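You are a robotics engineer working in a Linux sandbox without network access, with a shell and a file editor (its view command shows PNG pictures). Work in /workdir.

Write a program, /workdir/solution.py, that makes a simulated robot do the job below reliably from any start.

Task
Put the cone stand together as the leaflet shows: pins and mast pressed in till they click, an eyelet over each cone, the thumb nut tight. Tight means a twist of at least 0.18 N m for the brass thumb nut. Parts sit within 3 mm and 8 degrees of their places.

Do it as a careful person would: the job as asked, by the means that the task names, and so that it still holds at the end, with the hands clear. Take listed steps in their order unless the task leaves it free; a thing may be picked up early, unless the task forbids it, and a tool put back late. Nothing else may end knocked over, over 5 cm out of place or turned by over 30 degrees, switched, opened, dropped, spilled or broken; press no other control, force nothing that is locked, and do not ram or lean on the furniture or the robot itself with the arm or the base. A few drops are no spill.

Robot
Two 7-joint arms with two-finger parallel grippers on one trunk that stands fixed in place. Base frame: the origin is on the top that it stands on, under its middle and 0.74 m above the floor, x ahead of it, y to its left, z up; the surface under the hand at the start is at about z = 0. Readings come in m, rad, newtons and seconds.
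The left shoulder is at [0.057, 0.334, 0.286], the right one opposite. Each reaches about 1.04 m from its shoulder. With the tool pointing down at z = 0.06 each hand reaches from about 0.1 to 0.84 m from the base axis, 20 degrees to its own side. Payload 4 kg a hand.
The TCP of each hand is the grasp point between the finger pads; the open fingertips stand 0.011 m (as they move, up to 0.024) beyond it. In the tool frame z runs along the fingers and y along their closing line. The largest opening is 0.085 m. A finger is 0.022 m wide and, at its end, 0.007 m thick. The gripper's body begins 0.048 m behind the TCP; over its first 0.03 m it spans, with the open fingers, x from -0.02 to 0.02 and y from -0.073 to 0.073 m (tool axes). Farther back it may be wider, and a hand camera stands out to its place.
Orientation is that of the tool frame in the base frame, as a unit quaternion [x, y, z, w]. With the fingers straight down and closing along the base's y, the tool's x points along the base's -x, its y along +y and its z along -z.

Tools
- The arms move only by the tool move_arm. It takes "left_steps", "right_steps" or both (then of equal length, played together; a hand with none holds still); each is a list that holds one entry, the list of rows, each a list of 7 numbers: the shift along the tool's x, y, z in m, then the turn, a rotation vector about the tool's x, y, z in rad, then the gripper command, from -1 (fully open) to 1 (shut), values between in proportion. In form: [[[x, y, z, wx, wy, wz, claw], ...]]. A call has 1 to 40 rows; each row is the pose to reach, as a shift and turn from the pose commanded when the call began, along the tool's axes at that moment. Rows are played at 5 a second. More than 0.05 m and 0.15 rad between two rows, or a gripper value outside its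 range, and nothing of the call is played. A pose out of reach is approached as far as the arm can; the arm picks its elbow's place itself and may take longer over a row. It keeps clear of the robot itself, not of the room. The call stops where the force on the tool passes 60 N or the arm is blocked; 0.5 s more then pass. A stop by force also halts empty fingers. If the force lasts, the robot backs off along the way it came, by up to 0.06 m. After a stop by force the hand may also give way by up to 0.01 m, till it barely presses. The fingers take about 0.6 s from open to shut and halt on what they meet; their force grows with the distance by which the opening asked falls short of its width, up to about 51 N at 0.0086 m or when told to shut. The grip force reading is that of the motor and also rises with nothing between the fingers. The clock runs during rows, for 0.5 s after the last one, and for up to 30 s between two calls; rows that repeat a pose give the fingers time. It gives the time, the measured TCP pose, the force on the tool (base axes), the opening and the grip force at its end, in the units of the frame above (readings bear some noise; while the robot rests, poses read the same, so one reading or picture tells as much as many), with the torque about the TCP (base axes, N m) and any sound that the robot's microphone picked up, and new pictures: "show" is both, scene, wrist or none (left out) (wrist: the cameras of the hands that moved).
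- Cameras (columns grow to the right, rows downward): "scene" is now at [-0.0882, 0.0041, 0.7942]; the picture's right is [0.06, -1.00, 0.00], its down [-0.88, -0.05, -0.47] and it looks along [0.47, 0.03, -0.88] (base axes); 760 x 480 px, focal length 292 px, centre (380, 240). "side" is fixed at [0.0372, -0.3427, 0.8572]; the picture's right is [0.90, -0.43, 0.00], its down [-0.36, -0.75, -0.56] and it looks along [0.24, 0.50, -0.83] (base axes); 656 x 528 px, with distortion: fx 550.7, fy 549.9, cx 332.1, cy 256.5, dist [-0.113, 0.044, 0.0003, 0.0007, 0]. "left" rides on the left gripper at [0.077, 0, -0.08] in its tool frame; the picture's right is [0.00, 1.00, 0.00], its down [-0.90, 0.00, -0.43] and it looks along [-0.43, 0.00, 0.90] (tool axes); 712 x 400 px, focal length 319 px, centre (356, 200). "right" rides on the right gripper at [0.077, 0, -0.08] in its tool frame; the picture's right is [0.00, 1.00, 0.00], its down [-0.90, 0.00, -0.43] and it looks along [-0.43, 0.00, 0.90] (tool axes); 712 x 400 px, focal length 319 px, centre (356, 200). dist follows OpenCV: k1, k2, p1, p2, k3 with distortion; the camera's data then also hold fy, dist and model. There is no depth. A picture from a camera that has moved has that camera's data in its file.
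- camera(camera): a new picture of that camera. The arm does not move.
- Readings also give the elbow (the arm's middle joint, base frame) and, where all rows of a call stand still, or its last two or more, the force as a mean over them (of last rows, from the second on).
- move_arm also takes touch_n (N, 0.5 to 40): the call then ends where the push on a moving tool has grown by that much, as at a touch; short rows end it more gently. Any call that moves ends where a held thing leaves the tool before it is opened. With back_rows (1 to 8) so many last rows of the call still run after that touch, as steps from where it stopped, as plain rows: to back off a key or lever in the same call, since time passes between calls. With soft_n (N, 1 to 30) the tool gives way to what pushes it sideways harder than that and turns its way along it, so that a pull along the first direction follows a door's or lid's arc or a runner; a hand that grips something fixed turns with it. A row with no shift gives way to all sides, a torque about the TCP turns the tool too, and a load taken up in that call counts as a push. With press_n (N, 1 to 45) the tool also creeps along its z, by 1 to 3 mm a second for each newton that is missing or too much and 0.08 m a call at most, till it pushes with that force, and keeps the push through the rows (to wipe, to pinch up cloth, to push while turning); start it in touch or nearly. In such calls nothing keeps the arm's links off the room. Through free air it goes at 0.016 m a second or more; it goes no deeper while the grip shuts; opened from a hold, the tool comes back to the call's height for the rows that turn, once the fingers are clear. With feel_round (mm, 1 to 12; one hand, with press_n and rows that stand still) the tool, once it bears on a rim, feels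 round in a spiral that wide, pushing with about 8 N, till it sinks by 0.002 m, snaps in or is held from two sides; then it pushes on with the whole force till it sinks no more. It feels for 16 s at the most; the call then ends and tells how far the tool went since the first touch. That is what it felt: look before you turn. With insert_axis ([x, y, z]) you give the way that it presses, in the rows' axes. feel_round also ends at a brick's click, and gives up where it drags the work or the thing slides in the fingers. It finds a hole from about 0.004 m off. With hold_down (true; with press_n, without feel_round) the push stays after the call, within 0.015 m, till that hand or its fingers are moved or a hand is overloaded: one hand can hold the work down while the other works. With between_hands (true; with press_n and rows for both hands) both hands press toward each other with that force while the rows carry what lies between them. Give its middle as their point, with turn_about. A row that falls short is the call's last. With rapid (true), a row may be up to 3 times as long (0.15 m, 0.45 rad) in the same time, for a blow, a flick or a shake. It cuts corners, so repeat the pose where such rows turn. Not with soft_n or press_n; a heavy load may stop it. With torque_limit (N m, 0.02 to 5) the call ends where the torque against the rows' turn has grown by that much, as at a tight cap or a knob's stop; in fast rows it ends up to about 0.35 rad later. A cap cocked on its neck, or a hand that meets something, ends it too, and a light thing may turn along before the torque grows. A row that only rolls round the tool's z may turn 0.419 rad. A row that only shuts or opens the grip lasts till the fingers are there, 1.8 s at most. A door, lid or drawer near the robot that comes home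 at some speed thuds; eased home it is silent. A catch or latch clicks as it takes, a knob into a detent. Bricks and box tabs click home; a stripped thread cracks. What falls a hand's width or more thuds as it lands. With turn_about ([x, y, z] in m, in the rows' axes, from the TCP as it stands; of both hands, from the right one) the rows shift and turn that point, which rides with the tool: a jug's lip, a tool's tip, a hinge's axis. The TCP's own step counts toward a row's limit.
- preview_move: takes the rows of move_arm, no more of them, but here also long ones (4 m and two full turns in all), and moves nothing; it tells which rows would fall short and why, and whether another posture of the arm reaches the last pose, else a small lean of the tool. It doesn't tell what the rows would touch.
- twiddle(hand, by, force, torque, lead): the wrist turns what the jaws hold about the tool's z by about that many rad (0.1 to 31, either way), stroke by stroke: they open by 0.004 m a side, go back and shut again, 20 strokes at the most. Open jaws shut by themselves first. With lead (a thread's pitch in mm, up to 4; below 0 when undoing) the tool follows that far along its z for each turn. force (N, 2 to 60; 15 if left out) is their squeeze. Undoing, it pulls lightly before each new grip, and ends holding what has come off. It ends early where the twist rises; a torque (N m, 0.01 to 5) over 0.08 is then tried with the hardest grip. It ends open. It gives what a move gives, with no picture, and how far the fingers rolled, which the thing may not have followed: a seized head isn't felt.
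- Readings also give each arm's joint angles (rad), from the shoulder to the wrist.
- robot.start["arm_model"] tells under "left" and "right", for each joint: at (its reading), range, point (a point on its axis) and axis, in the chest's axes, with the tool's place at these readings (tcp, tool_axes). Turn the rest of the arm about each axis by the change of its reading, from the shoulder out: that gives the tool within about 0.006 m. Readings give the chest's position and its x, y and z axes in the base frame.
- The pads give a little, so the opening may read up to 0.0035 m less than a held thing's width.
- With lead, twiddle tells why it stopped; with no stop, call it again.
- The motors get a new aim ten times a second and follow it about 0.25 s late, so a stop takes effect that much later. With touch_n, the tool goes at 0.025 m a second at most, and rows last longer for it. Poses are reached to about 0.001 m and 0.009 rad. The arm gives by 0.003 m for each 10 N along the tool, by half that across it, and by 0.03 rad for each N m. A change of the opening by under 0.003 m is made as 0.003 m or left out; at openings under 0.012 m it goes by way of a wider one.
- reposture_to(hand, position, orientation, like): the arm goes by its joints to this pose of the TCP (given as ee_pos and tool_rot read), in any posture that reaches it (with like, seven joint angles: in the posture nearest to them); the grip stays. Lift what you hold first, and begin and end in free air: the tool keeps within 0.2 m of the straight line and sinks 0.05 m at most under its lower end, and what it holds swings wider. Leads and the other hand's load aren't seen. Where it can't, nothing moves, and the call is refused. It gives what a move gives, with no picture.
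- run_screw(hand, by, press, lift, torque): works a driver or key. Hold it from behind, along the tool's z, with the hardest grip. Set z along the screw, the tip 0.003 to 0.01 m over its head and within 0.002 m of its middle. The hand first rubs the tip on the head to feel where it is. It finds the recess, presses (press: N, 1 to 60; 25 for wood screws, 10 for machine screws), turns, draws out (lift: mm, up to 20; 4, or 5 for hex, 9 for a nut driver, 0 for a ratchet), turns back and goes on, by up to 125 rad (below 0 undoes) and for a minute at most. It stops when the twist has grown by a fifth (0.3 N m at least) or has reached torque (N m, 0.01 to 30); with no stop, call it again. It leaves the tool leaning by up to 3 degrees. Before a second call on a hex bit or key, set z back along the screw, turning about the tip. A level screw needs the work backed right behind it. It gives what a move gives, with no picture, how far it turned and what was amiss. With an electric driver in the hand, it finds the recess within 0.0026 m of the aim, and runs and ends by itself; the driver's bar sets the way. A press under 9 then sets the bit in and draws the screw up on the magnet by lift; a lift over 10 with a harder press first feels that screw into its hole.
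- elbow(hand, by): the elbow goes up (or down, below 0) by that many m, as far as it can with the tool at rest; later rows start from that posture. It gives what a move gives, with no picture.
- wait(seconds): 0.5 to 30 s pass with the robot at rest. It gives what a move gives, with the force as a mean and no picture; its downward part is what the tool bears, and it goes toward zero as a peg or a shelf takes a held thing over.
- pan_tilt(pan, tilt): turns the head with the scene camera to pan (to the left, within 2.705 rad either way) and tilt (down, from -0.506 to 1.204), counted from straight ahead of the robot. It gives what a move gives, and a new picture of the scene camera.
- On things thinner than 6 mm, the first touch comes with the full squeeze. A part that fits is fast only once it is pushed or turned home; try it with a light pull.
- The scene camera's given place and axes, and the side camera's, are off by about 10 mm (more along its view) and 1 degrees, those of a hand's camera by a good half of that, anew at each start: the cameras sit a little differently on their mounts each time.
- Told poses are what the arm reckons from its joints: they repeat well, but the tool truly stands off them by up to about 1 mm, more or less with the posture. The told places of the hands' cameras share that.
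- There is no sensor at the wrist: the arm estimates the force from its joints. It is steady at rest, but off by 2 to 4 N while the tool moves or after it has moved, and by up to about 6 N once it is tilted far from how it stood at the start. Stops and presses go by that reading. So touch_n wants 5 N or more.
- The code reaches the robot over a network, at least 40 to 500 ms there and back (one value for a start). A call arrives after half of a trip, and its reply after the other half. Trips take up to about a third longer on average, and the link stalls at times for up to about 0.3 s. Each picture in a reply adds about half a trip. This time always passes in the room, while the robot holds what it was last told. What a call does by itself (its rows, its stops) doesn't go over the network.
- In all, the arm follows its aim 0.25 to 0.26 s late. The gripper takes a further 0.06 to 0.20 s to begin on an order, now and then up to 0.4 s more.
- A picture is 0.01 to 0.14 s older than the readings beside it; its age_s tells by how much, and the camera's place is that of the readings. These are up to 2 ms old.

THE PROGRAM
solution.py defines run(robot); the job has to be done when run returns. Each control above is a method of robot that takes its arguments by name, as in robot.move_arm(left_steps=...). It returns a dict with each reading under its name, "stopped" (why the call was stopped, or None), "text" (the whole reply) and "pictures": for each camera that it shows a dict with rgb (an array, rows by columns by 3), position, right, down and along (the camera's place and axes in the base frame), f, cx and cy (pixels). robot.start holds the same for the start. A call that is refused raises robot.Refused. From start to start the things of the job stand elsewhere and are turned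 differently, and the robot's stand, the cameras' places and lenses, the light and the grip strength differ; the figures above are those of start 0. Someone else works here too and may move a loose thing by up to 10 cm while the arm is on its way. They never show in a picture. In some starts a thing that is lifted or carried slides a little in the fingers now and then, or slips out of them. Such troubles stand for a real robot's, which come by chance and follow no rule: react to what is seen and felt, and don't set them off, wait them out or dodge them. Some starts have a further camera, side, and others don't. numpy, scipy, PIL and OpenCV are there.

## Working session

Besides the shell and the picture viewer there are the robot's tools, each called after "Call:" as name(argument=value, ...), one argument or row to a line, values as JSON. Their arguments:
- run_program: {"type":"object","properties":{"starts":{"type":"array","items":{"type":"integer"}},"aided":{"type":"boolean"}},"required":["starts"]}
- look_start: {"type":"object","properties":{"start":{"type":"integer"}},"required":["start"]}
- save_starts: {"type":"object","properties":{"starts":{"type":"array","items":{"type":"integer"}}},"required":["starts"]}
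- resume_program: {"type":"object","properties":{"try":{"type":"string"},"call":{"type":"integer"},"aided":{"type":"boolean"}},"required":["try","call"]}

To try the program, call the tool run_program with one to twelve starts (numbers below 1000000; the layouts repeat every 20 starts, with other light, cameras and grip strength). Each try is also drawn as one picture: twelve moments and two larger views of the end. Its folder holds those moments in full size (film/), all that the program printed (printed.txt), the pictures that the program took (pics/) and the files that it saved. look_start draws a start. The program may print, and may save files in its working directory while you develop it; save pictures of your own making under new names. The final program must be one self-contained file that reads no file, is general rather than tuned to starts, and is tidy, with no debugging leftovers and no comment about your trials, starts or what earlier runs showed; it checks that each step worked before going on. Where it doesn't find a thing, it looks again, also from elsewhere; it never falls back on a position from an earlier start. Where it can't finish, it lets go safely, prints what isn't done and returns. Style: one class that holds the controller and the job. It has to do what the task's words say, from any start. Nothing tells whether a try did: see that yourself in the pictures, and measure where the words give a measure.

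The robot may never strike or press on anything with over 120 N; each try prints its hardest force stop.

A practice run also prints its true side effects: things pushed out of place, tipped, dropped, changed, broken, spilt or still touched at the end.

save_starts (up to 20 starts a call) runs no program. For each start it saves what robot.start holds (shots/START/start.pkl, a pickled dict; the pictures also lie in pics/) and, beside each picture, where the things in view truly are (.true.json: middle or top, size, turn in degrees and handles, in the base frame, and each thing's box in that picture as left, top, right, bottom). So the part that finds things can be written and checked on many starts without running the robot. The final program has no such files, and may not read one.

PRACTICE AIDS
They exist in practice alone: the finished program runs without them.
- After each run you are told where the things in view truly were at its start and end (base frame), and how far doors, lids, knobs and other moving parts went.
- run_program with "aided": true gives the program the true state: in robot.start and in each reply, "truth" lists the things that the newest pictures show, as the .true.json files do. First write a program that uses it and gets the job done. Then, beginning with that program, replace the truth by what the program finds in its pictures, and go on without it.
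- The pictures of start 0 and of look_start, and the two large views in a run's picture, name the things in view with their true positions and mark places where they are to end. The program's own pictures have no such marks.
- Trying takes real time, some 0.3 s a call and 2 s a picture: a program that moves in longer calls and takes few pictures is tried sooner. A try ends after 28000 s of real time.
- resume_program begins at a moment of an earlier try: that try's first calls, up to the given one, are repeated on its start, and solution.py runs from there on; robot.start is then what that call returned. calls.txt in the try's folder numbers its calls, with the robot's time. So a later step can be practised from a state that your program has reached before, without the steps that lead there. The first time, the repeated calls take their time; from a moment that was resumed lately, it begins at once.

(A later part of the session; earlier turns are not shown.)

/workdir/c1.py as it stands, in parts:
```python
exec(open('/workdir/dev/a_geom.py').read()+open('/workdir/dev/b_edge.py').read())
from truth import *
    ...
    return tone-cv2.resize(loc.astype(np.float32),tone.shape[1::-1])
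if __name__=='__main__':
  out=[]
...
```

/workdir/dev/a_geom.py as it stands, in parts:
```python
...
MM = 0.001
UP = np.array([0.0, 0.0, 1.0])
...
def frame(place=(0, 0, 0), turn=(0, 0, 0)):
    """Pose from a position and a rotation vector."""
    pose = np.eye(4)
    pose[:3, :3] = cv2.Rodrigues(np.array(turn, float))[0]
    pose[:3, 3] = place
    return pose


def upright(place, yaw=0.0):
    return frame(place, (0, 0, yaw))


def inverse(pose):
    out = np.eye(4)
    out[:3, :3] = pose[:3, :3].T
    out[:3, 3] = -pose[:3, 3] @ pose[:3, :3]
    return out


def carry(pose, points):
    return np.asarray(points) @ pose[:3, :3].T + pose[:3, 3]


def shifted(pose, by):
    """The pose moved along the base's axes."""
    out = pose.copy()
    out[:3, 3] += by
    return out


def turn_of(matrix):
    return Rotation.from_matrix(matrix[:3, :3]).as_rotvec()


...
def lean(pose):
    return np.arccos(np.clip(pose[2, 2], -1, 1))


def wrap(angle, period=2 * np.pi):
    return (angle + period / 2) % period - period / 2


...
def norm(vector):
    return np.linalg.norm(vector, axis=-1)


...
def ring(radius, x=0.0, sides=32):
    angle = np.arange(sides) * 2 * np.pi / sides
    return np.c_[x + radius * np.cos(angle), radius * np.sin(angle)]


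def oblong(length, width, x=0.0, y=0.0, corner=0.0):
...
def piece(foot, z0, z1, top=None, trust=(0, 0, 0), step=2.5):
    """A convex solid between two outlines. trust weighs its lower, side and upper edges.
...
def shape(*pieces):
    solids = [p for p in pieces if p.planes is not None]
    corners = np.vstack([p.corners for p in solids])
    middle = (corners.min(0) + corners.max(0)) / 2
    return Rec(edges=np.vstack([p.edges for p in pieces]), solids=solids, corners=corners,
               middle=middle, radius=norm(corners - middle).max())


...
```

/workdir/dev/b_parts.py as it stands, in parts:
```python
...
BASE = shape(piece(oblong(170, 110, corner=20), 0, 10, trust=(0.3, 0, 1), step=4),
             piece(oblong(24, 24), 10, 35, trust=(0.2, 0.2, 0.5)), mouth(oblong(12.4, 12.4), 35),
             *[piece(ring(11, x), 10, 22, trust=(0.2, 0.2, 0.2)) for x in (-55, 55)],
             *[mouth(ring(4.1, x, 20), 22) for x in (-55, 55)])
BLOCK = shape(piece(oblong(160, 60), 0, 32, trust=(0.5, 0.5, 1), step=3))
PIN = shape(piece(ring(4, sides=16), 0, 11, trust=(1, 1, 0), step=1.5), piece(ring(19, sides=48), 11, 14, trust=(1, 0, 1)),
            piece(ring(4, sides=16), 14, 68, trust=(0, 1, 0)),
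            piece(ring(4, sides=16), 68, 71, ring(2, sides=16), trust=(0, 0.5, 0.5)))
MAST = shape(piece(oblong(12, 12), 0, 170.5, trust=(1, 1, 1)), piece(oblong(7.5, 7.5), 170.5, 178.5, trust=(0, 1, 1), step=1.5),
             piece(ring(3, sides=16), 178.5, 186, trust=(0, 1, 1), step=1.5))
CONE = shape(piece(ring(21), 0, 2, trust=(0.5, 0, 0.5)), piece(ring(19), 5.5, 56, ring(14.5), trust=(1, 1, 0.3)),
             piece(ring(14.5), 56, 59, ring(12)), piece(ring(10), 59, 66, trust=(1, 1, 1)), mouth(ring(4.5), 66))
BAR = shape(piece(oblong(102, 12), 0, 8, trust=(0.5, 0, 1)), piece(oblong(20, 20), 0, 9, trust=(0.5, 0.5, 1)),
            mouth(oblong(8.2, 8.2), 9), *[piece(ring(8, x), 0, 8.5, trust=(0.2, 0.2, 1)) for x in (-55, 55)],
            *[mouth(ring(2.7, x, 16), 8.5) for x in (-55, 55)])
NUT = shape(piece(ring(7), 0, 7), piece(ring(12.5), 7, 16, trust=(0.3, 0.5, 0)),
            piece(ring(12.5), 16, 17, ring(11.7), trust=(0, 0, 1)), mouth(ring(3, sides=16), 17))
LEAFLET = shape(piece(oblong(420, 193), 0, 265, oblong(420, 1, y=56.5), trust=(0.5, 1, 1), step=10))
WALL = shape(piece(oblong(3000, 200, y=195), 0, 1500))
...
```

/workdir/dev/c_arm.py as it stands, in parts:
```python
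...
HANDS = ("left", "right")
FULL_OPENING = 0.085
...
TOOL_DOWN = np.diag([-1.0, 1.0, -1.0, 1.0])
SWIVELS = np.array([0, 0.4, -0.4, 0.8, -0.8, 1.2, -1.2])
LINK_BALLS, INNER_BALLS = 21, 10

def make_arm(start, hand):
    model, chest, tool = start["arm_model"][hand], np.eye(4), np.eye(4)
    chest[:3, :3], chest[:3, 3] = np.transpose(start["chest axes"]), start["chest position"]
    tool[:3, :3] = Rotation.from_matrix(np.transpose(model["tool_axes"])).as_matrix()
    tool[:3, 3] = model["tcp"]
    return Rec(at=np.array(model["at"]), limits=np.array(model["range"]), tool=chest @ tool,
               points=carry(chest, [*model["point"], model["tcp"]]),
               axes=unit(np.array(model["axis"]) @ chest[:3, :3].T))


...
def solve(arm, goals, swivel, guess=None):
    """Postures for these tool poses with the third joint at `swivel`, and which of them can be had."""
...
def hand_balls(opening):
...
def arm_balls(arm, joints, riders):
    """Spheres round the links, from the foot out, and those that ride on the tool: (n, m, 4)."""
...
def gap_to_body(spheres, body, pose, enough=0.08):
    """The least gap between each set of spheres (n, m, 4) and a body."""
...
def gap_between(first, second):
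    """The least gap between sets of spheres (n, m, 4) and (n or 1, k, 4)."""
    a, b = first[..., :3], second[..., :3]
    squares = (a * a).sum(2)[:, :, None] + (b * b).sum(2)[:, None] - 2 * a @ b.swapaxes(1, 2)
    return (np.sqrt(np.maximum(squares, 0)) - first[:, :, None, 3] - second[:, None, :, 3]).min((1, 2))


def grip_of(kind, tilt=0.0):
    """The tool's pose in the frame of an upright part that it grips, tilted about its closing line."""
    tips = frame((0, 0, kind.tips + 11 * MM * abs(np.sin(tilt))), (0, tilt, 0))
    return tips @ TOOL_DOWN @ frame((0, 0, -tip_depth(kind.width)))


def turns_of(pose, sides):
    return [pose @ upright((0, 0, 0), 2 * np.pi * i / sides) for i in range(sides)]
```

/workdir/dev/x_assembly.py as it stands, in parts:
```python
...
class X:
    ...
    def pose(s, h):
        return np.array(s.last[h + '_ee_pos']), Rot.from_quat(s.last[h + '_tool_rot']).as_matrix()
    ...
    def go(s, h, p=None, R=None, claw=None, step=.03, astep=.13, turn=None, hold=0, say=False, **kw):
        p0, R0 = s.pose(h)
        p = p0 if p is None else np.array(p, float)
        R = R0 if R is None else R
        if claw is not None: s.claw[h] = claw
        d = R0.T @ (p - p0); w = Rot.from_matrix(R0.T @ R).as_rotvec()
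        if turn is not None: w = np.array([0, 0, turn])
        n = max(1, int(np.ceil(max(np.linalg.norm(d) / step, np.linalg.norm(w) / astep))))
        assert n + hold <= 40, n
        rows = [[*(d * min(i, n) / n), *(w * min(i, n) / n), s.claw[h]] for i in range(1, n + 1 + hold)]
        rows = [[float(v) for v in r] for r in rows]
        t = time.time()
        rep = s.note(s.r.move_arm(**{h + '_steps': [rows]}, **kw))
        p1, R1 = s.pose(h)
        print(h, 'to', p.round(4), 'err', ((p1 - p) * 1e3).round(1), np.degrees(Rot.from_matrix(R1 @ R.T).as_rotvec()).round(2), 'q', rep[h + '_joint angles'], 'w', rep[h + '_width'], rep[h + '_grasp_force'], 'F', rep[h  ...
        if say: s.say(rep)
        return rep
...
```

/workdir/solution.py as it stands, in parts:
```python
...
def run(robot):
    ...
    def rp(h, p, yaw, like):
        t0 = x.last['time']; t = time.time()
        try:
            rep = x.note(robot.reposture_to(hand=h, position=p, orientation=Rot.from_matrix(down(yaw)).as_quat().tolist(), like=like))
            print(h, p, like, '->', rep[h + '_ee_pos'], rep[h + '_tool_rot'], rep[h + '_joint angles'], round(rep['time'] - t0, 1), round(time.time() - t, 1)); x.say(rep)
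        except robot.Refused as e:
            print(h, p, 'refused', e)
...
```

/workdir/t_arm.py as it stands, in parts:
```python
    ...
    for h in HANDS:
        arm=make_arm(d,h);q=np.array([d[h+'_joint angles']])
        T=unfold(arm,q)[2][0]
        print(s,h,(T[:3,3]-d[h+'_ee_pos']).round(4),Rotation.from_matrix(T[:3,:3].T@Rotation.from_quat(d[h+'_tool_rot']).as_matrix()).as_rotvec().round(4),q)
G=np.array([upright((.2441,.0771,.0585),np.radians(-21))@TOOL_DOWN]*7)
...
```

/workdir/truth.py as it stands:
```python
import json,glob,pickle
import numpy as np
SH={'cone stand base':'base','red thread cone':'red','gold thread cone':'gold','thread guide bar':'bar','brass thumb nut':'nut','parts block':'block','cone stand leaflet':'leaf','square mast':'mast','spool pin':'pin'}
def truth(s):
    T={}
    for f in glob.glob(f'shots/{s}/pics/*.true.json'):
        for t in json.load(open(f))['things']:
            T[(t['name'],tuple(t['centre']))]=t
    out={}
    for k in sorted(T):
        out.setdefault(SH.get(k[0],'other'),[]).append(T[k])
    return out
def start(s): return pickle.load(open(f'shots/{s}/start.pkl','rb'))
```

```bash
cd /workdir; python3 - <<'E'
s=open('dev/b_parts.py').read()
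i=s.index('WALL = ')
s=s[:i]+'''WALL = shape(piece(oblong(4000, 200, y=180), 0, 1500), piece(oblong(4000, 200), 0, 275, oblong(4000, 50, y=75)))
TABLE = shape(piece(oblong(4000, 4000), -200, 0))
HEAD_POST = shape(piece(ring(46, sides=12), 0, 90), piece(oblong(190, 52, x=-37), 88, 125),
                  piece(oblong(34, 28, x=-3), 125, 760, oblong(34, 28, x=-150)),
                  piece(oblong(140, 180, x=-120), 740, 880))


def loose(body, colour, sides, width, tips, entry, seat, along=0, clicks=False):
    """A part to fit, in mm. sides: how many turns about its axis look alike; width: what the fingers
    close on; tips: the fingertips' height on it; entry and seat: the height of its foot where it
    meets its counterpart and where it ends; along: its place on the base's long axis."""
    return Rec(body=body, colour=colour, sides=sides, width=width * MM, opening=(1.3 * width + 18) * MM, tips=tips * MM,
               entry=entry * MM, seat=upright((along * MM, 0, seat * MM)), clicks=clicks)


ROUND = 24
STEPS = {
    "first pin": loose(PIN, "dark", ROUND, width=8, tips=16, entry=23, seat=12, along=-55, clicks=True),
    "second pin": loose(PIN, "dark", ROUND, width=8, tips=16, entry=23, seat=12, along=55, clicks=True),
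    "red cone": loose(CONE, "red", ROUND, width=34, tips=20, entry=83, seat=26, along=-55),
    "gold cone": loose(CONE, "gold", ROUND, width=34, tips=20, entry=83, seat=26, along=55),
    "mast": loose(MAST, "steel", 4, width=12, tips=116, entry=35, seat=11, clicks=True),
    "guide bar": loose(BAR, "dark", 2, width=20, tips=1.5, entry=197, seat=181.5),
    "thumb nut": loose(NUT, "gold", ROUND, width=25, tips=6, entry=197, seat=190.5),
}
PARTS = {"base": Rec(body=BASE, colour="white", sides=2), "block": Rec(body=BLOCK, colour="wood", sides=1),
         "leaflet": Rec(body=LEAFLET, colour="paper", sides=1), **STEPS}
IN_BLOCK = {"first pin": upright((-55 * MM, 0, 21 * MM)), "second pin": upright((0, 0, 21 * MM)),
            "mast": upright((55 * MM, 0, 8 * MM))}
'''
open('dev/b_parts.py','w').write(s)
E
cat > dev/e_motion.py <<'E'


class ConeStandJob:
    """Drives the robot and puts the cone stand together.

    `things` holds where each thing is: its pose on a carrier (the base, the block or a hand) or,
    without one, in the robot's base frame. A step that goes wrong raises RuntimeError.
    """

    def __init__(self, robot):
        self.robot = robot
        self.state = dict(robot.start)
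        self.arms = {hand: make_arm(robot.start, hand) for hand in HANDS}
        self.claw = {hand: -1.0 for hand in HANDS}
        self.mounts = {}
        self.things = {}
        self.shunned = []
        self.done = []

    # ------------------------------------------------------------ the robot's controls

    def call(self, control, **arguments):
        try:
            reply = getattr(self.robot, control)(**arguments)
        except self.robot.Refused as refusal:
            raise RuntimeError(f"{control} was refused: {refusal}") from refusal
        self.state.update(reply)
        return reply

    def tool(self, hand):
        return frame(self.state[hand + "_ee_pos"], Rotation.from_quat(self.state[hand + "_tool_rot"]).as_rotvec())

    def joints(self, hand):
        return np.array(self.state[hand + "_joint angles"])

    def play(self, hand, rows, **options):
        steps = [[[float(value) for value in (*row, self.claw[hand])] for row in rows]]
        return self.call("move_arm", **{hand + "_steps": steps}, **options)

    def set_fingers(self, hand, opening):
        claw = float(np.clip(1 - 2 * opening / FULL_OPENING, -1, 1))
        if claw != self.claw[hand]:
            self.claw[hand] = claw
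            self.play(hand, np.zeros((2, 6)))

    def glide(self, hand, goal, step=0.02, **options):
        """Moves the tool straight to a pose."""
        change = inverse(self.tool(hand)) @ goal
        way = np.r_[change[:3, 3], turn_of(change)]
        count = int(np.clip(np.ceil(max(norm(way[:3]) / step, norm(way[3:]) / 0.08)), 1, 39))
        reply = self.play(hand, np.minimum(np.arange(1, count + 2) / count, 1)[:, None] * way, **options)
        self.check_load(hand)
        return reply

    def reach(self, hand, goal, within=3 * MM):
        """Moves straight through free air, and makes sure that the tool got there."""
        for _ in range(3):
            if distance(self.tool(hand), goal) < within:
                return
            if self.glide(hand, goal)["stopped"]:
                break
        if distance(self.tool(hand), goal) > max(within, 3 * MM):
            self.shunned.append((hand, goal))
            raise RuntimeError(f"the {hand} hand fell short of its aim")

    def press(self, hand, force, rows=np.zeros((8, 6)), **options):
        """Pushes straight down with that force; tells whether a click was heard."""
        down = [float(value) for value in -self.tool(hand)[2, :3]]
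        reply = self.play(hand, rows, press_n=force, insert_axis=down, **options)
        self.check_load(hand)
        return clicked(reply)

    # ------------------------------------------------------------ where things are

    def place_of(self, name):
        if name in HANDS:
            return self.tool(name)
        thing = self.things[name]
        return thing.pose if thing.on is None else self.place_of(thing.on) @ thing.pose

    def riders(self, carrier):
        return [name for name, thing in self.things.items() if thing.on == carrier]

    def check_load(self, hand):
        for name in self.riders(hand):
            if self.state[hand + "_width"] < 0.5 * PARTS[name].width:
                self.things[name] = Rec(on=None, pose=self.place_of(name), lost=True)
                raise RuntimeError(f"the {name} slipped out of the fingers")

    def tool_balls(self, hand, opening=None):
        """Spheres round a hand and what it holds, in the tool's frame."""
        spheres = [hand_balls(self.state[hand + "_width"] if opening is None else opening)]
        for name in self.riders(hand):
            points = carry(self.things[name].pose, PARTS[name].body.edges[::8, :3])
            spheres.append(np.c_[points, np.full(len(points), 2 * MM)])
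        return np.vstack(spheres)

    def gaps(self, hand, joints, riders, without=()):
        """For postures (n, 7), the gap to each thing in the room, to the robot and to the table."""
        spheres = arm_balls(self.arms[hand], joints, riders)
        bodies = [(HEAD_POST, np.eye(4)), (WALL, self.place_of("leaflet"))]
        bodies += [(PARTS[name].body, self.place_of(name)) for name, thing in self.things.items()
                   if name not in ("leaflet", *without) and thing.on not in HANDS and not thing.lost]
        other = other_hand(hand)
        idle = arm_balls(self.arms[other], self.joints(other)[None], self.tool_balls(other))
        return np.column_stack([*[gap_to_body(spheres, *body) for body in bodies],
                                gap_between(spheres, idle[:, :4] if other in without else idle) - 0.01,
                                gap_between(spheres[:, LINK_BALLS:], spheres[:, :INNER_BALLS]),
                                gap_to_body(spheres[:, INNER_BALLS:], TABLE, np.eye(4)) + 0.02])

    # ------------------------------------------------------------ choosing postures and ways

    def stance(self, hand, poses, riders, without=(), lifts=(0,), costs=0.0):
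        """Of these tool poses, the one that leaves most room on the way straight down to it."""
        arm, count = self.arms[hand], (len(SWIVELS), len(poses), len(lifts))
        goals = np.array([shifted(pose, lift * UP) for pose in poses for lift in lifts] * len(SWIVELS))
        joints, possible = solve(arm, goals, np.repeat(SWIVELS, len(poses) * len(lifts)))
        joints, usable = joints.reshape(*count, 7), possible.reshape(count).all(2)
        usable &= np.ptp(joints, axis=2).max(2) < 1.5
        usable &= [not any(h == hand and distance(pose, bad) < 0.03 + max(lifts) and distance(pose, bad, level=True) < 0.03
                           for h, bad in self.shunned) for pose in poses]
        if not usable.any():
            return Rec(cost=np.inf)
        gaps = self.gaps(hand, joints[usable].reshape(-1, 7), riders, without)
        gaps = gaps.reshape(usable.sum(), len(lifts), -1).min(1)
        cost = np.full(count[:2], np.inf)
        cost[usable] = np.where(gaps.min(1) > MM, 3 * (np.clip(1 - gaps / 0.03, 0, 1) ** 2).sum(1), np.inf)
        cost += (costs + 0.5 * np.abs(SWIVELS)[:, None] + 0.08 * np.abs(joints[:, :, 0] - self.joints(hand)).max(2)
                 + np.clip(np.abs(joints[:, :, 0, 6]) - 2.3, 0, 1) + 3 * np.clip(-0.2 - joints[..., 1].min(2), 0, 1))
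        swivel, best = np.unravel_index(cost.argmin(), cost.shape)
        return Rec(cost=cost.min(), hand=hand, index=best, pose=poses[best], swivel=SWIVELS[swivel],
                   joints=joints[swivel, best])

    def travel(self, hand, goal, swivel):
        """Goes to a pose: straight up, across by the joints as low as is safe, and straight down."""
        arm, here, riders = self.arms[hand], self.tool(hand), self.tool_balls(hand)
        lowest = max(here[2, 3], goal[2, 3])
        heights = np.arange(lowest, max(lowest + 0.05, 0.46), 0.02)
        starts, ends = [np.array([shifted(pose, (height - pose[2, 3]) * UP) for height in heights]) for pose in (here, goal)]
        first, can_rise = solve(arm, starts, self.joints(hand)[2], self.joints(hand))
        last, can_end = solve(arm, ends, swivel)
        first[0] = self.joints(hand) if heights[0] == here[2, 3] else first[0]
        ways = first[:, None] + np.linspace(0, 1, 30)[:, None] * (last - first)[:, None]
        gaps = self.gaps(hand, ways.reshape(-1, 7), riders).reshape(len(heights), -1).min(1)
        gaps = np.where(can_rise & can_end, np.minimum(gaps, 0.035), -1)
        best = np.argmax(gaps > gaps.max() - 3 * MM)
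        if gaps[best] < 4 * MM:
            self.shunned.append((hand, goal))
            raise RuntimeError(f"the {hand} hand has no free way")
        self.reach(hand, starts[best], 5 * MM)
        try:
            self.call("reposture_to", hand=hand, position=ends[best, :3, 3].tolist(), like=last[best].tolist(),
                      orientation=Rotation.from_matrix(goal[:3, :3]).as_quat().tolist())
        except RuntimeError:
            self.shunned.append((hand, goal))
            raise
        self.check_load(hand)
        self.reach(hand, goal)

    def make_room(self, hand, postures):
        """Takes the other arm out of the way of these postures, and of the way to them."""
        other, now = other_hand(hand), self.joints(hand)
        ways = np.vstack([np.linspace(now, posture, 5) for posture in postures])
        needed = arm_balls(self.arms[hand], ways, hand_balls(FULL_OPENING)[::3]).reshape(1, -1, 4)
        arm, riders = self.arms[other], self.tool_balls(other)
        if gap_between(arm_balls(arm, self.joints(other)[None], riders)[:, INNER_BALLS:], needed)[0] > 0.09:
            return
        shoulder, inward = arm.points[0], -np.sign(arm.points[0, 1])
        poses = np.array([upright((shoulder[0] + x, shoulder[1] + inward * y, z), yaw) @ TOOL_DOWN
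                          for x in (0.17, 0.24, 0.31) for y in (-0.12, -0.04, 0.04, 0.12) for z in (0.34, 0.42)
                          for yaw in np.arange(6) * np.pi / 3])
        room = gap_between(arm_balls(arm, solve(arm, poses, 0)[0], riders)[:, INNER_BALLS:], needed)
        rest = self.stance(other, poses, riders, costs=20 * np.clip(0.16 - room, 0, 1))
        if rest.cost < np.inf:
            self.travel(other, rest.pose, rest.swivel)
E
cat > dev/g_job.py <<'E'

    # ------------------------------------------------------------ taking a part

    def seat_of(self, name):
        return self.place_of("base") @ STEPS[name].seat

    def seat_stance(self, hand, name, grip):
        """The best way for a hand with this grip to put the part in its place."""
        part, turns = STEPS[name], turns_of(self.seat_of(name), STEPS[name].sides)
        rise = part.entry - part.seat[2, 3] + 0.04
        poses = np.array([turn @ grip for turn in turns])
        costs = 0.0
        if name == "thumb nut":
            costs = np.abs(solve(self.arms[hand], poses, 0)[0][:, 6] - 1.0 * self.arms[hand].axes[6, 2])
        return self.stance(hand, poses, hand_balls(part.opening), (name, other_hand(hand)), (0, rise / 2, rise), costs)

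    def choose_grasp(self, name):
        """The hand and the grip that suit both the place where the part is and where it goes."""
        part, plans = STEPS[name], []
        for tilt in (0, 0.25, -0.25, 0.5, -0.5):
            grip = grip_of(part, tilt)
            for hand in HANDS:
                plan = self.stance(hand, [turn @ grip for turn in turns_of(self.place_of(name), part.sides)],
                                   hand_balls(part.opening), (name, other_hand(hand)), (0, 0.03, 0.07, 0.12))
                if plan.cost < np.inf:
                    plan.grip, plan.seat = grip, self.seat_stance(hand, name, grip)
                    plan.cost += plan.seat.cost + 10 * abs(tilt) + 1.0 * (hand not in self.mounts)
                    plans.append(plan)
        best = min(plans, key=lambda plan: plan.cost, default=Rec(cost=np.inf))
        if best.cost == np.inf:
            raise RuntimeError(f"neither hand can take the {name} and fit it")
        return best

    def close_in(self, name, plan):
        """Comes down over the part, looking on the way. Gives the grasp, or None if the part isn't there."""
        hand, part, grasp = plan.hand, STEPS[name], plan.pose
        self.set_fingers(hand, part.opening)
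        self.travel(hand, shifted(grasp, 0.12 * UP), plan.swivel)
        clear = max(part.body.corners[:, 2].max() - part.tips + 0.012, 0.035)
        for lift in (clear, clear):
            if not self.spot(name, self.look(hand)):
                return None
            grasp = min((turn @ plan.grip for turn in turns_of(self.place_of(name), part.sides)),
                        key=lambda pose: distance(pose, plan.pose))
            if distance(grasp, plan.pose) > 0.02:
                return None
            self.reach(hand, shifted(grasp, lift * UP), 0.7 * MM)
        return grasp

    def pick(self, name):
        part = STEPS[name]
        for _ in range(6):
            self.find(name)
            plan = self.choose_grasp(name)
            hand = plan.hand
            self.make_room(hand, [*plan.joints[[0, -1]], *plan.seat.joints[[0, -1]]])
            if hand not in self.mounts:
                self.calibrate(hand)
                continue
            grasp = self.close_in(name, plan)
            if grasp is not None:
                break
        else:
            raise RuntimeError(f"the {name} is never where it was seen")
        self.lower(hand, grasp)
        if distance(self.tool(hand), grasp) > 3 * MM:
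            raise RuntimeError(f"the fingers met something on their way to the {name}")
        self.reach(hand, grasp, 0.6 * MM)
        self.set_fingers(hand, 0)
        if abs(self.state[hand + "_width"] - part.width) > 3 * MM:
            raise RuntimeError(f"the fingers didn't close on the {name}")
        inside = inverse(self.tool(hand)) @ self.place_of(name)
        inside[1, 3] = 0
        self.things[name] = Rec(on=hand, pose=inside, lost=False)
        self.glide(hand, shifted(self.tool(hand), 0.055 * UP), 0.01)
        return hand

    def lower(self, hand, goal):
        """Goes down to a pose slowly, and stops at a touch."""
        for _ in range(3):
            reply = self.glide(hand, goal, 4 * MM, touch_n=10)
            if not reply["stopped"] or reply[hand + "_contact_force"][2] > 4:
                return

    # ------------------------------------------------------------ fitting a part

    def line_up(self, hand, name):
        """Brings the held part to just over its place, measuring both in the hand's camera."""
        part = STEPS[name]
        for _ in range(4):
            self.find("base")
            plan = self.seat_stance(hand, name, inverse(self.things[name].pose))
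            if plan.cost == np.inf:
                raise RuntimeError(f"the {hand} hand can't bring the {name} to its place")
            self.make_room(hand, plan.joints[[0, -1]])
            rise = part.entry - part.seat[2, 3]
            self.travel(hand, shifted(plan.pose, (rise + 0.04) * UP), plan.swivel)
            for attempt in range(5):
                view = self.look(hand)
                self.measure_load(name, view)
                if not self.spot("base", view):
                    break
                goal = min((turn @ inverse(self.things[name].pose) for turn in turns_of(self.seat_of(name), part.sides)),
                           key=lambda pose: distance(pose, plan.pose))
                if distance(goal, plan.pose) > 0.04:
                    break
                goal = shifted(goal, (rise + 7 * MM) * UP)
                near = attempt > 0 and distance(self.tool(hand), goal) < 2 * MM
                self.reach(hand, goal, 0.35 * MM)
                if near:
                    return
        raise RuntimeError(f"the {name} couldn't be lined up with its place")

    def height_over_seat(self, name):
        return self.place_of(name)[2, 3] - STEPS[name].seat[2, 3]

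    def sink(self, hand, force):
        """Lets the held part down till it bears; tells whether a click was heard."""
        for _ in range(10):
            before = self.tool(hand)[2, 3]
            if self.press(hand, force):
                return True
            if before - self.tool(hand)[2, 3] < 0.7 * MM:
                break
        return False

    def stir(self, hand, radius):
        """Presses lightly while circling, so that a part that is caught on an edge drops in."""
        angle = np.linspace(0, 6 * np.pi, 36)
        level = radius * np.sin(angle / 6)[:, None] * np.c_[np.cos(angle), np.sin(angle), 0 * angle]
        return self.press(hand, 6, np.c_[level @ self.tool(hand)[:3, :3], np.zeros((36, 3))])

    def set_in(self, hand, name):
        """Gets the lined-up part into or onto its counterpart; tells whether it clicked already."""
        part = STEPS[name]
        depth = part.entry - part.seat[2, 3]
        inside = {"guide bar": 2.5 * MM, "thumb nut": depth + MM}.get(name, depth - 3.5 * MM)
        heard = self.sink(hand, 7)
        for radius in (1.2 * MM, 2.5 * MM):
            if not heard and self.height_over_seat(name) > inside:
                heard = self.stir(hand, radius) or self.sink(hand, 7)
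        if not heard and self.height_over_seat(name) > inside:
            heard = self.press(hand, 10, np.zeros((2, 6)), feel_round=5) or self.sink(hand, 7)
        if not heard and self.height_over_seat(name) > inside:
            raise RuntimeError(f"the {name} doesn't go in")
        return heard

    def press_home(self, hand):
        """Presses harder and harder till the click; tells whether it came."""
        if any(self.sink(hand, force) for force in (25, 45)):
            return True
        self.press(hand, 45, np.zeros((3, 6)))
        return clicked(self.glide(hand, shifted(self.tool(hand), -0.022 * UP), MM))

    def let_go(self, hand, name):
        """Opens the fingers and takes them up clear of the part."""
        part = STEPS[name]
        self.things[name] = Rec(on=None, pose=self.place_of(name), lost=False)
        self.set_fingers(hand, part.opening)
        self.reach(hand, shifted(self.tool(hand), (part.body.corners[:, 2].max() - part.tips + 0.025) * UP))

    def screw_down(self, hand):
        """Runs the nut down its stud and tightens it; gives the largest twist that was felt."""
        self.things["thumb nut"] = Rec(on="base", pose=STEPS["thumb nut"].seat, lost=False)
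        for _ in range(6):
            if "twist" in (self.call("twiddle", hand=hand, by=31, force=25, torque=0.25, lead=1.0)["stopped"] or ""):
                break
        twists, opening = [], STEPS["thumb nut"].width + 0.01
        self.set_fingers(hand, opening)
        stroke = np.linspace(0, 1, 13)[1:, None] * [0, 0, 0, 0, 0, 0.7]
        if self.joints(hand)[6] * self.arms[hand].axes[6, 2] < -1.9:
            self.play(hand, -stroke[3::4])
        while len(twists) < 2 or (max(twists) < 0.22 and len(twists) < 6):
            self.set_fingers(hand, 0)
            loaded = self.play(hand, stroke)[hand + "_moment"][2]
            self.set_fingers(hand, opening)
            twists.append(loaded - self.state[hand + "_moment"][2])
            self.play(hand, -stroke[3::4])
        return max(twists)

    def fit(self, name):
        hand, part = self.pick(name), STEPS[name]
        self.line_up(hand, name)
        heard = self.set_in(hand, name)
        if part.clicks and not heard:
            heard = self.press_home(hand)
        if name == "thumb nut":
            print("twist", self.screw_down(hand))
        self.let_go(hand, name)
        self.things[name] = Rec(on="base", pose=part.seat, lost=False)
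        self.confirm(name, hand, heard)

    def run(self):
        self.survey()
        for name in STEPS:
            self.fit(name)
            self.done.append(name)
E
cat >> dev/a_geom.py <<'E'
E
python3 - <<'E'
s=open('/workdir/dev/a_geom.py').read()
s=s.replace('''def wrap(angle''','''def distance(first, second, level=False):
    """How far apart two poses are; a turn counts as at a lever of 0.08 m."""
    change = (second[:3, 3] - first[:3, 3])[:2 if level else 3]
    return np.hypot(norm(change), 0.08 * norm(turn_of(inverse(first) @ second)))


def wrap(angle''')
open('/workdir/dev/a_geom.py','w').write(s)
s=open('/workdir/dev/c_arm.py').read()
s=s.replace('''def make_arm(''','''def other_hand(hand):
    return HANDS[hand == "left"]


def clicked(reply):
    heard = [line for line in reply["text"].splitlines() if line.startswith("heard")]
    return any(sound in line for line in heard for sound in ("snap", "click"))


def make_arm(''')
open('/workdir/dev/c_arm.py','w').write(s)
E
grep -h -i "heard" runs/*/printed.txt | cut -c1-200 | sort | uniq -c | head; sed -n 225,229p runs/005_start3/printed.txt; sed -n 279,285p runs/005_start3/printed.txt | cut -c1-200
```

```text
      1    >> right joints allow a turn about the tool's z of: [4.189, -2.443] | heard: snap
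      1    >> right joints allow a turn about the tool's z of: [4.363, -2.443] | heard: snap
      1    >> right joints allow a turn about the tool's z of: [5.76, -2.269] | heard: snap
      1    >> right joints allow a turn about the tool's z of: [5.934, -2.094] | heard: snap
chest axes: [[1.0, 0.0, 0.0], [0.0, 1.0, 0.0], [0.0, 0.0, 1.0]]
head pan, tilt: [-0.127, 1.093]
fingers rolled: 16.424
strokes: 6
[0.2957, 0.056, 0.2237] [-0.247, 0.969, 0.002, -0.001] [-1.41, -1.11, -1.307, 1.585, -1.096, 1.803, -2.67] 344.7
chest axes: [[1.0, 0.0, 0.0], [0.0, 1.0, 0.0], [0.0, 0.0, 1.0]]
head pan, tilt: [-0.127, 1.093]
fingers rolled: 8.308
strokes: 5
stopped: the twist at the wrist rose to the torque asked for
[0.2951, 0.0562, 0.2223] [0.882, -0.472, 0.0, -0.001] [-1.382, -0.929, -1.541, 1.588, -0.93, 1.583, -1.138] 411.3
   >> fingers rolled: 0.017 | strokes: 2 | stopped: the twist at the wrist rose to the torque asked for
```

```bash
cd /workdir; df -h . | tail -1; cat > dev/f_look.py <<'E'

    # ------------------------------------------------------------ looking for things

    def survey(self):
        """Finds every thing in the pictures of the start, and looks round for those that they miss."""
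        views = [self.view_of(camera, self.robot.start["pictures"][camera]) for camera in ("scene", *HANDS)]
        for name in SOUGHT:
            self.search(name, views)
        for name in SOUGHT:
            self.find(name)

    def lookouts(self, near):
        """Pictures from elsewhere: the head's, then the hands' from above, those nearest to a place first."""
        yield self.look("scene")
        if "leaflet" not in self.things:
            pan, tilt = self.state["head pan, tilt"]
            for turn, nod in ((0, -0.3), (-0.5, -0.1), (0.5, -0.1), (0, 0)):
                yield self.view_of("scene", self.call("pan_tilt", pan=pan + turn, tilt=tilt + nod)["pictures"]["scene"])
            return
        places = carry(self.place_of("leaflet"), [(x, y, 0) for x in (0, 0.2, -0.2, 0.36, -0.36) for y in (-0.24, -0.4)])
        if near is not None:
            places = [near, near, *sorted(places, key=lambda place: norm(place - near))]
        hands = [hand for hand in HANDS if not self.riders(other_hand(hand))]
        last = None
        for place in places:
            poses = np.array([upright((*(place[:2] + offset), 0.28), yaw) @ TOOL_DOWN
                              for offset in ((0, 0), (0.08, 0)) for yaw in np.arange(12) * np.pi / 6])
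            costs = np.array([2.0 * (last is not None and distance(pose, last) < 0.12) + 10 * norm(pose[:2, 3] - place[:2])
                              for pose in poses])
            plan = min((self.stance(hand, poses, self.tool_balls(hand), (other_hand(hand),), costs=costs) for hand in hands),
                       key=lambda plan: plan.cost)
            if plan.cost < np.inf:
                try:
                    self.make_room(plan.hand, [plan.joints[0]])
                    self.travel(plan.hand, plan.pose, plan.swivel)
                except RuntimeError as trouble:
                    print(f"Can't look from there: {trouble}.")
                    continue
                last = plan.pose
                yield self.look(plan.hand)
                yield self.look("scene")

    def find(self, name):
        """Makes sure that the thing's place is known."""
        while name in self.things and self.things[name].on in PARTS:
            name = self.things[name].on
        thing = self.things.get(name)
        if thing is None or thing.lost:
            for view in self.lookouts(None if thing is None else thing.pose[:3, 3]):
                if self.search(name, [view]):
                    return
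            raise RuntimeError(f"the {name} isn't to be seen")

    def calibrate(self, hand):
        """Learns how the hand's camera really sits, from views of the base all round."""
        self.set_fingers(hand, FULL_OPENING)
        views = []
        rolls = np.array([2.3, 0.8, -0.8, -2.3]) * (1 if self.joints(hand)[6] > 0 else -1)
        for roll, wanted in zip(rolls, (0.25, 0.13, 0.21, 0.13)):
            self.find("base")
            poses = np.array([upright((*self.place_of("base")[:2, 3], height), yaw) @ TOOL_DOWN
                              for height in (0.13, 0.17, 0.21, 0.25) for yaw in np.arange(18) * np.pi / 9])
            costs = np.abs(solve(self.arms[hand], poses, 0)[0][:, 6] - roll) + 10 * np.abs(poses[:, 2, 3] - wanted)
            plan = self.stance(hand, poses, self.tool_balls(hand), (other_hand(hand),), costs=costs)
            if plan.cost == np.inf:
                raise RuntimeError(f"the {hand} hand can't get over the base")
            self.make_room(hand, [plan.joints[0]])
            self.travel(hand, plan.pose, plan.swivel)
            views.append(self.look(hand))
            if not self.spot("base", views[-1]):
                return
        self.adjust_mount(hand, views)
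E
cat > dev/stub.py <<'E'

    # ---- truth stand-ins (development only)
    def view_of(self, camera, picture, reply=None):
        return Rec(camera=camera, truth=(reply or self.state).get("truth") or [])

    def look(self, camera):
        reply = self.robot.camera(camera=camera)
        return self.view_of(camera, reply["pictures"][camera], reply)

    def true_pose(self, name, views, near=None):
        found = [t for v in views for t in v.truth if t["name"] == TRUE_NAME[name]]
        if not found:
            return None
        t = min(found, key=lambda t: 0 if near is None else norm(np.array(t["centre"]) - near))
        return upright((*t["centre"][:2], t["foot_top_z"][0]), np.radians(t["yaw"]) if PARTS[name].sides != ROUND else 0)

    def search(self, name, views):
        pose = self.true_pose(name, views)
        if pose is None:
            return False
        if name == "block":
            if "block" not in self.things:
                for rider, local in IN_BLOCK.items():
                    self.things[rider] = Rec(on="block", pose=local, lost=False)
        self.things[name] = Rec(on=None, pose=pose, lost=False)
        return True

    def spot(self, name, view):
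        name = self.things[name].on or name
        before = self.place_of(name)
        if self.search(name, [view]):
            if distance(before, self.place_of(name)) > .005:
                print("  !! moved", name, before[:3, 3].round(3), self.place_of(name)[:3, 3].round(3), "t", self.state["time"])
            return True
        self.things[name].lost = True
        return False

    def adjust_mount(self, hand, views):
        self.mounts[hand] = np.eye(4)

    def measure_load(self, name, view):
        now = self.place_of(name)
        found = [t for t in view.truth if t["name"] == TRUE_NAME[name]]
        t = min(found, key=lambda t: norm(np.array(t["centre"]) - now[:3, 3]))
        err = np.array(t["centre"]) - carry(now, PARTS[name].body.middle)
        if norm(err) > .0015 or t["tilt"] > 1:
            print("  !! load", name, (err * 1e3).round(1), "tilt", t["tilt"], "t", self.state["time"])
        if norm(err) > .0015:
            self.things[name].pose = inverse(self.tool(self.things[name].on)) @ shifted(now, err)

    def confirm(self, name, hand, heard):
        view = self.look(hand)
        pose = self.true_pose(name, [view], self.place_of(name)[:3, 3])
        print(name, hand, "heard" if heard else "", None if pose is None else ((pose[:3, 3] - self.place_of(name)[:3, 3]) * 1e3).round(1), "t", self.state["time"])


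TRUE_NAME = {"base": "cone stand base", "red cone": "red thread cone", "gold cone": "gold thread cone", "guide bar": "thread guide bar",
             "thumb nut": "brass thumb nut", "block": "parts block", "leaflet": "cone stand leaflet", "mast": "square mast",
             "first pin": "spool pin", "second pin": "spool pin"}
SOUGHT = ("leaflet", "base", "block", "red cone", "gold cone", "guide bar", "thumb nut")
E
cat > dev/tail_dev.py <<'E'


import pickle, sys, time, traceback


class Spy:
    """Development only: logs calls and saves pictures."""
    def __init__(self, robot):
        self.r, self.start, self.Refused, self.n, self.k = robot, robot.start, robot.Refused, 0, 0
        self.log = open("log.txt", "w", buffering=1)
        self.job = None
        self.cpu = time.process_time()

    def stack(self):
        return [f.name for f in traceback.extract_stack() if f.name not in ("run", "call", "wrapped", "stack", "<module>", "play", "<genexpr>")][-5:]

    def __getattr__(self, name):
        def wrapped(**kw):
            self.k += 1
            cpu = time.process_time() - self.cpu
            try:
                rep = getattr(self.r, name)(**kw)
            except self.Refused as e:
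                print(self.k, name, "REFUSED", e, kw, file=self.log)
                raise
            self.cpu = time.process_time()
            st = "/".join(self.stack())
            if name in ("camera", "pan_tilt"):
                cam = kw.get("camera", "scene")
                self.n += 1
                pic = dict(rep["pictures"][cam])
                pic["rgb"] = cv2.imencode(".png", np.ascontiguousarray(pic["rgb"], np.uint8))[1]
                job = self.job
                pickle.dump(dict(pic=pic, camera=cam, state={k: v for k, v in job.state.items() if k not in ("pictures", "truth", "text")},
                                 truth=rep.get("truth"), tag=st, things={k: vars(v) for k, v in job.things.items()}, mounts=job.mounts, done=job.done, call=self.k),
                            open(f"shot{self.n:03d}.pkl", "wb"))
                print(self.k, f"cpu {cpu:.1f} shot", self.n, cam, st, file=self.log)
                return rep
            h = kw.get("hand") or ("left" if "left_steps" in kw else "right")
            opts = {k: v for k, v in kw.items() if k in ("press_n", "touch_n", "feel_round")}
            extra = [l for l in rep["text"].splitlines() if not l.startswith(("left", "right", "chest", "head", "time", "pictures", "truth"))]
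            like = ""
            if "like" in kw:
                like = f"dq {np.abs(np.array(kw['like']) - rep[h + '_joint angles']).max():.2f} q {rep[h + '_joint angles']}"
            print(self.k, f"t {rep['time']:.0f} cpu {cpu:.1f}", st, name, h[0], opts or "", rep[h + "_ee_pos"], "w", rep[h + "_width"], "F", rep[h + "_contact_force"], "Mz", rep[h + "_moment"][2], like, " | ".join(extra)[:260], file=self.log)
            return rep
        return wrapped


def run(robot):
    spy = Spy(robot)
    pickle.dump({k: v for k, v in robot.start.items()}, open("start.pkl", "wb"))
    spy.job = ConeStandJob(spy)
    try:
        spy.job.run()
    except RuntimeError as e:
        print("FAILED", e, "t", spy.job.state["time"], "call", spy.k)
        for cam in ("scene", "left", "right"):
            spy.camera(camera=cam)
E
cat > mk.sh <<'E'
#!/bin/bash
# usage: mk.sh stub|dev|final
cd /workdir/dev
case $1 in
stub) cat a_geom.py b_parts.py c_arm.py e_motion.py f_look.py g_job.py stub.py tail_dev.py > ../solution.py;;
dev) cat a_geom.py b_parts.py c_arm.py d_sight.py e_motion.py f_see.py f_look.py g_job.py tail_dev.py > ../solution.py;;
final) cat head.py a_geom.py b_parts.py c_arm.py d_sight.py e_motion.py f_see.py f_look.py g_job.py tail.py > ../solution.py;;
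esac
python3 -m py_compile ../solution.py && wc -l ../solution.py
E
chmod +x mk.sh; ./mk.sh stub
cat > fake.py <<'E'
"""Kinematic stand-in for the robot, to try the planner on the saved layouts."""
import sys,time
src=open('solution.py').read()
exec(src[:src.index('import pickle, sys, time, traceback')])
from truth import truth,start
class Refused(Exception): pass
class Fake:
    Refused=Refused
    def __init__(s,n,rng=None):
        s.start=dict(start(n));s.T=[dict(t) for k,v in truth(n).items() for t in v]
        s.start['truth']=s.T;s.st=dict(s.start);s.arms={h:make_arm(s.start,h) for h in HANDS};s.t=0;s.job=None;s.log=[]
    def set(s,h,pose,q):
        s.st[h+'_ee_pos']=pose[:3,3].tolist();s.st[h+'_tool_rot']=Rotation.from_matrix(pose[:3,:3]).as_quat().tolist();s.st[h+'_joint angles']=list(q)
    def rep(s,**k):
        s.st['time']=round(s.t);return {**s.st,'text':'','stopped':None,**k}
    def camera(s,camera): return dict(pictures={camera:None},truth=s.T)
    def reposture_to(s,hand,position,orientation,like):
        s.t+=1+3*np.abs(np.array(like)-s.st[hand+'_joint angles']).max()
        s.set(hand,frame(position,Rotation.from_quat(orientation).as_rotvec()),like);s.log.append((hand[0],round(position[2],2)));return s.rep()
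    def move_arm(s,left_steps=None,right_steps=None,**k):
        h='left' if left_steps else 'right';rows=(left_steps or right_steps)[0];r=rows[-1];s.t+=.5+.2*len(rows)
        pose=s.job.tool(h)@frame(r[:3],r[3:6]);q0=np.array(s.st[h+'_joint angles'])
        q,ok=solve(s.arms[h],pose[None],q0[2],q0)
        if ok[0]: s.set(h,pose,q[0])
        s.st[h+'_width']=(1-r[6])/2*.085 if r[6]<1 else s.want
        return s.rep()
class J(ConeStandJob):
    def choose_grasp(s,name):
        p=super().choose_grasp(name);s.robot.want=STEPS[name].width;s.plan=p;return p
    def set_in(s,hand,name):
        s.reach(hand,shifted(s.tool(hand),-s.height_over_seat(name)*UP));return True
    def screw_down(s,h): return 0
    def measure_load(s,n,v): pass
    def confirm(s,name,hand,heard):
        p=s.plan;s.out.append(f"{name.split()[0]}:{hand[0]} {p.cost:.1f}"+(f" sw{p.swivel}" if p.swivel else "")+(f" tilt{np.pi-lean(p.grip):.2f}" if lean(p.grip)<3.1 else ""))
import builtins
if __name__=='__main__':
  for n in map(int,sys.argv[1:]) if sys.argv[1:] else range(20):
    f=Fake(n)
    if not any(t['name']=='parts block' for t in f.T): f.T.append(dict(name='parts block',centre=[.38,.17,.016],yaw=-40,foot_top_z=[0,.032]))
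    j=f.job=J(f);j.out=[];t=time.time();P=print;print=lambda *a,**k:None
    try: j.run()
    except RuntimeError as e: j.out.append('FAIL '+str(e))
    print=P;print(n,' | '.join(j.out),'t',round(f.t),'cpu',round(time.time()-t),'moves',len(f.log),'zmax',max(z for h,z in f.log) if f.log else None,flush=True)
E
OMP_NUM_THREADS=1 timeout 550 python3 fake.py
```

```text
/dev/vda        252G  1.8G   80G   3% /
891 ../solution.py
0 first:l 4.7 sw0.8 | second:l 5.7 | red:r 1.9 | gold:l 1.8 sw0.4 | mast:l 0.1 | FAIL the right hand has no free way t 203 cpu 19 moves 21 zmax 0.42
1 FAIL the left hand has no free way t 14 cpu 3 moves 2 zmax 0.3
2 first:r 4.4 | second:r 5.6 | red:r 1.2 | gold:r 1.4 | mast:l 0.1 | guide:r 0.9 | thumb:r 1.5 t 277 cpu 16 moves 25 zmax 0.42
3 first:r 4.4 | second:r 5.5 | red:r 1.2 | gold:r 1.1 | mast:l 0.2 | guide:l 3.5 | thumb:r 2.1 t 266 cpu 18 moves 25 zmax 0.42
4 first:l 4.4 | second:l 5.5 | red:l 2.1 | gold:l 1.1 | mast:l 0.1 | guide:l 3.9 | FAIL the left hand has no free way t 202 cpu 20 moves 16 zmax 0.44
5 FAIL the left hand can't get over the base t 0 cpu 2 moves 0 zmax None
6 first:r 4.4 | second:r 5.6 | red:r 3.9 sw0.4 | gold:r 1.1 | mast:r 0.1 | guide:l 1.7 | thumb:r 1.4 t 277 cpu 18 moves 26 zmax 0.42
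7 FAIL the left hand has no free way t 0 cpu 2 moves 0 zmax None
8 FAIL the right hand has no free way t 36 cpu 5 moves 6 zmax 0.42
9 FAIL the right hand has no free way t 0 cpu 3 moves 0 zmax None
10 first:r 4.4 | second:r 5.6 | red:r 1.1 | gold:r 1.1 | mast:r 0.1 | guide:l 1.5 | FAIL the right hand has no free way t 263 cpu 17 moves 24 zmax 0.42
11 first:l 4.3 | second:l 5.5 | red:l 1.2 | FAIL the right hand has no free way t 106 cpu 14 moves 11 zmax 0.42
12 first:r 4.4 | second:r 5.6 | red:r 1.4 | gold:r 1.1 | mast:r 0.1 | guide:r 0.9 | thumb:r 2.1 t 219 cpu 18 moves 19 zmax 0.34
13 first:r 4.4 | second:r 5.5 | red:r 1.1 | gold:r 1.1 | mast:r 0.1 | guide:r 0.9 | thumb:r 2.3 t 225 cpu 19 moves 19 zmax 0.42
14 first:l 4.4 | second:l 5.5 | red:l 1.1 | gold:l 1.1 | mast:l 0.1 | guide:l 3.3 tilt0.25 | FAIL the left hand has no free way t 197 cpu 18 moves 18 zmax 0.42
15 first:l 6.5 tilt0.25 | second:l 5.8 sw-0.4 | FAIL the left hand has no free way t 89 cpu 10 moves 8 zmax 0.39
16 first:r 4.4 | second:r 5.6 | red:r 1.2 | gold:r 1.1 | mast:l 0.2 | guide:l 1.0 | thumb:r 2.2 t 277 cpu 17 moves 28 zmax 0.42
17 first:r 4.3 | second:r 5.6 | red:r 2.5 sw-0.4 | gold:r 1.7 | mast:r 0.2 | guide:l 1.3 | thumb:l 2.7 t 265 cpu 17 moves 23 zmax 0.42
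18 first:r 5.1 | second:r 5.7 | red:r 1.2 | gold:r 6.4 tilt0.25 | mast:r 0.1 | guide:l 1.0 | thumb:r 2.1 t 280 cpu 16 moves 27 zmax 0.42
19 first:r 4.4 | second:r 5.6 | red:r 1.3 | gold:r 2.6 sw-0.4 | mast:r 0.1 | guide:r 0.9 | FAIL neither hand can take the thumb nut and fit it t 216 cpu 14 moves 17 zmax 0.42
```

```bash
cd /workdir; python3 - <<'E'
s=open('dev/b_parts.py').read()
s=s.replace("WALL = shape(piece(oblong(4000, 200, y=180), 0, 1500), piece(oblong(4000, 200), 0, 275, oblong(4000, 50, y=75)))",
"""# In the leaflet's frame: the wall behind it, and the leaflet with the strip beside it where others stand.
WALL = shape(piece(oblong(4000, 200, y=185), 0, 1500),
             piece(oblong(1440, 200, x=-500), 0, 272, oblong(1440, 50, x=-500, y=75)))""")
open('dev/b_parts.py','w').write(s)
s=open('dev/e_motion.py').read()
s=s.replace('''            self.shunned.append((hand, goal))
            raise RuntimeError(f"the {hand} hand has no free way")''','''            self.shunned.append((hand, goal))
            g = self.gaps(hand, ways.reshape(-1, 7), riders).reshape(len(heights), 30, -1)  # DEBUG
            raise RuntimeError(f"the {hand} hand has no free way" + f" {here[:3,3].round(2)} {goal[:3,3].round(2)} other {self.tool(other_hand(hand))[:3,3].round(2)} {can_rise*1} {can_end*1} {g.min(1).argmin(1)-g.shape[2]} {g.min(2).argmin(1)} {g.min((1,2)).round(3)}")''')
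open('dev/e_motion.py','w').write(s)
E
./mk.sh stub; OMP_NUM_THREADS=1 timeout 550 python3 fake.py 0 1 4 7 8 9 10 11 14 15 19 | sed 's/.*FAIL/FAIL/'
```

```text
894 ../solution.py
0 first:r 4.4 | second:r 5.5 | red:r 1.2 | gold:r 1.2 | mast:r 0.1 | guide:l 1.0 | thumb:r 2.3 t 279 cpu 20 moves 25 zmax 0.42
FAIL the right hand has no free way [ 0.23 -0.29  0.42] [ 0.3  -0.21  0.42] other [0.28 0.04 0.13] [1 1 1] [1 1 1] [-13 -13 -13] [17 17 17] [-0.001 -0.001 -0.001] t 145 cpu 13 moves 14 zmax 0.42
FAIL the left hand has no free way [0.33 0.1  0.24] [0.26 0.16 0.15] other [ 0.23 -0.29  0.34] [1 1 1 1 1 1 1 1 1 1 1] [0 0 0 0 0 0 0 0 0 0 0] [ -9  -9  -9 -14 -14 -14 -14 -14 -14 -14 -14] [0 0 0 0 0 0 0 0 0 0 0] [0.022 0.042 0.062 0.08  0.08  0.08  0.08  0.08  0.08  0.08  0.08 ] t 195 cpu 19 moves 18 zmax 0.42
7 first:r 4.4 | second:r 6.3 tilt0.25 | red:r 1.1 | gold:l 1.3 | mast:l 0.1 | guide:r 2.6 | thumb:r 1.6 t 279 cpu 21 moves 31 zmax 0.42
FAIL the right hand has no free way [0.29 0.19 0.13] [0.23 0.32 0.18] other [0.37 0.45 0.42] [1 1 1 1 1 1 1 1 1 1 1 1 1 0] [1 1 1 1 1 0 0 0 0 0 0 0 0 0] [-3 -3 -3 -3 -3 -3 -3 -3 -3 -3 -3 -3 -3 -3] [25 25 25 25 25 25 25 25 24 29 29 29 29 29] [0.003 0.003 0.003 0.001 0.003 0.009 0.01  0.008 0.011 0.011 0.009 0.008
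 0.01  0.013] t 36 cpu 5 moves 6 zmax 0.42
FAIL the right hand has no free way [ 0.3  -0.29  0.42] [ 0.23 -0.37  0.42] other [0.23 0.01 0.24] [1 1 1] [1 1 1] [-13 -13 -13] [9 9 9] [-0.032 -0.032 -0.032] t 244 cpu 19 moves 22 zmax 0.42
FAIL the right hand has no free way [ 0.3  -0.45  0.42] [0.38 0.16 0.15] other [0.37 0.45 0.34] [1 1 1] [0 0 0] [-13 -14 -14] [18  0  0] [0.074 0.08  0.08 ] t 263 cpu 16 moves 24 zmax 0.42
FAIL neither hand can take the guide bar and fit it t 178 cpu 15 moves 15 zmax 0.42
FAIL the left hand has no free way [ 0.22 -0.08  0.24] [ 0.43 -0.25  0.15] other [ 0.37 -0.45  0.42] [1 1 1 1 1 1 1 1 1 1 1] [0 0 0 0 0 0 0 0 0 0 0] [ -9  -9  -3  -3  -3  -3  -3 -14 -14 -14 -14] [ 0  0 29 29 29 29 29  0  0  0  0] [0.023 0.043 0.051 0.057 0.069 0.077 0.078 0.08  0.08  0.08  0.08 ] t 197 cpu 17 moves 18 zmax 0.42
FAIL the right hand has no free way [0.26 0.24 0.14] [0.1  0.18 0.16] other [0.37 0.45 0.42] [1 1 1 1 1 1 1 1 1 1 1 1 0 0 0] [1 1 1 1 1 1 1 1 1 1 1 1 1 1 1] [-3 -3 -3 -3 -3 -3 -3 -3 -3 -3 -3 -3 -3 -3 -3] [16 16 16 16 16 16 16 15 15 15 15 15 16 15 15] [-0.008 -0.012 -0.012 -0.01  -0.013 -0.01  -0.003 -0.003 -0.001 -0.005
 -0.003 -0.006 -0.011 -0.005  0.006] t 116 cpu 12 moves 11 zmax 0.42
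19 first:r 4.4 | second:r 5.6 | red:r 1.3 | gold:r 1.4 | mast:r 0.1 | guide:r 0.9 | thumb:r 2.9 t 237 cpu 17 moves 19 zmax 0.42
```

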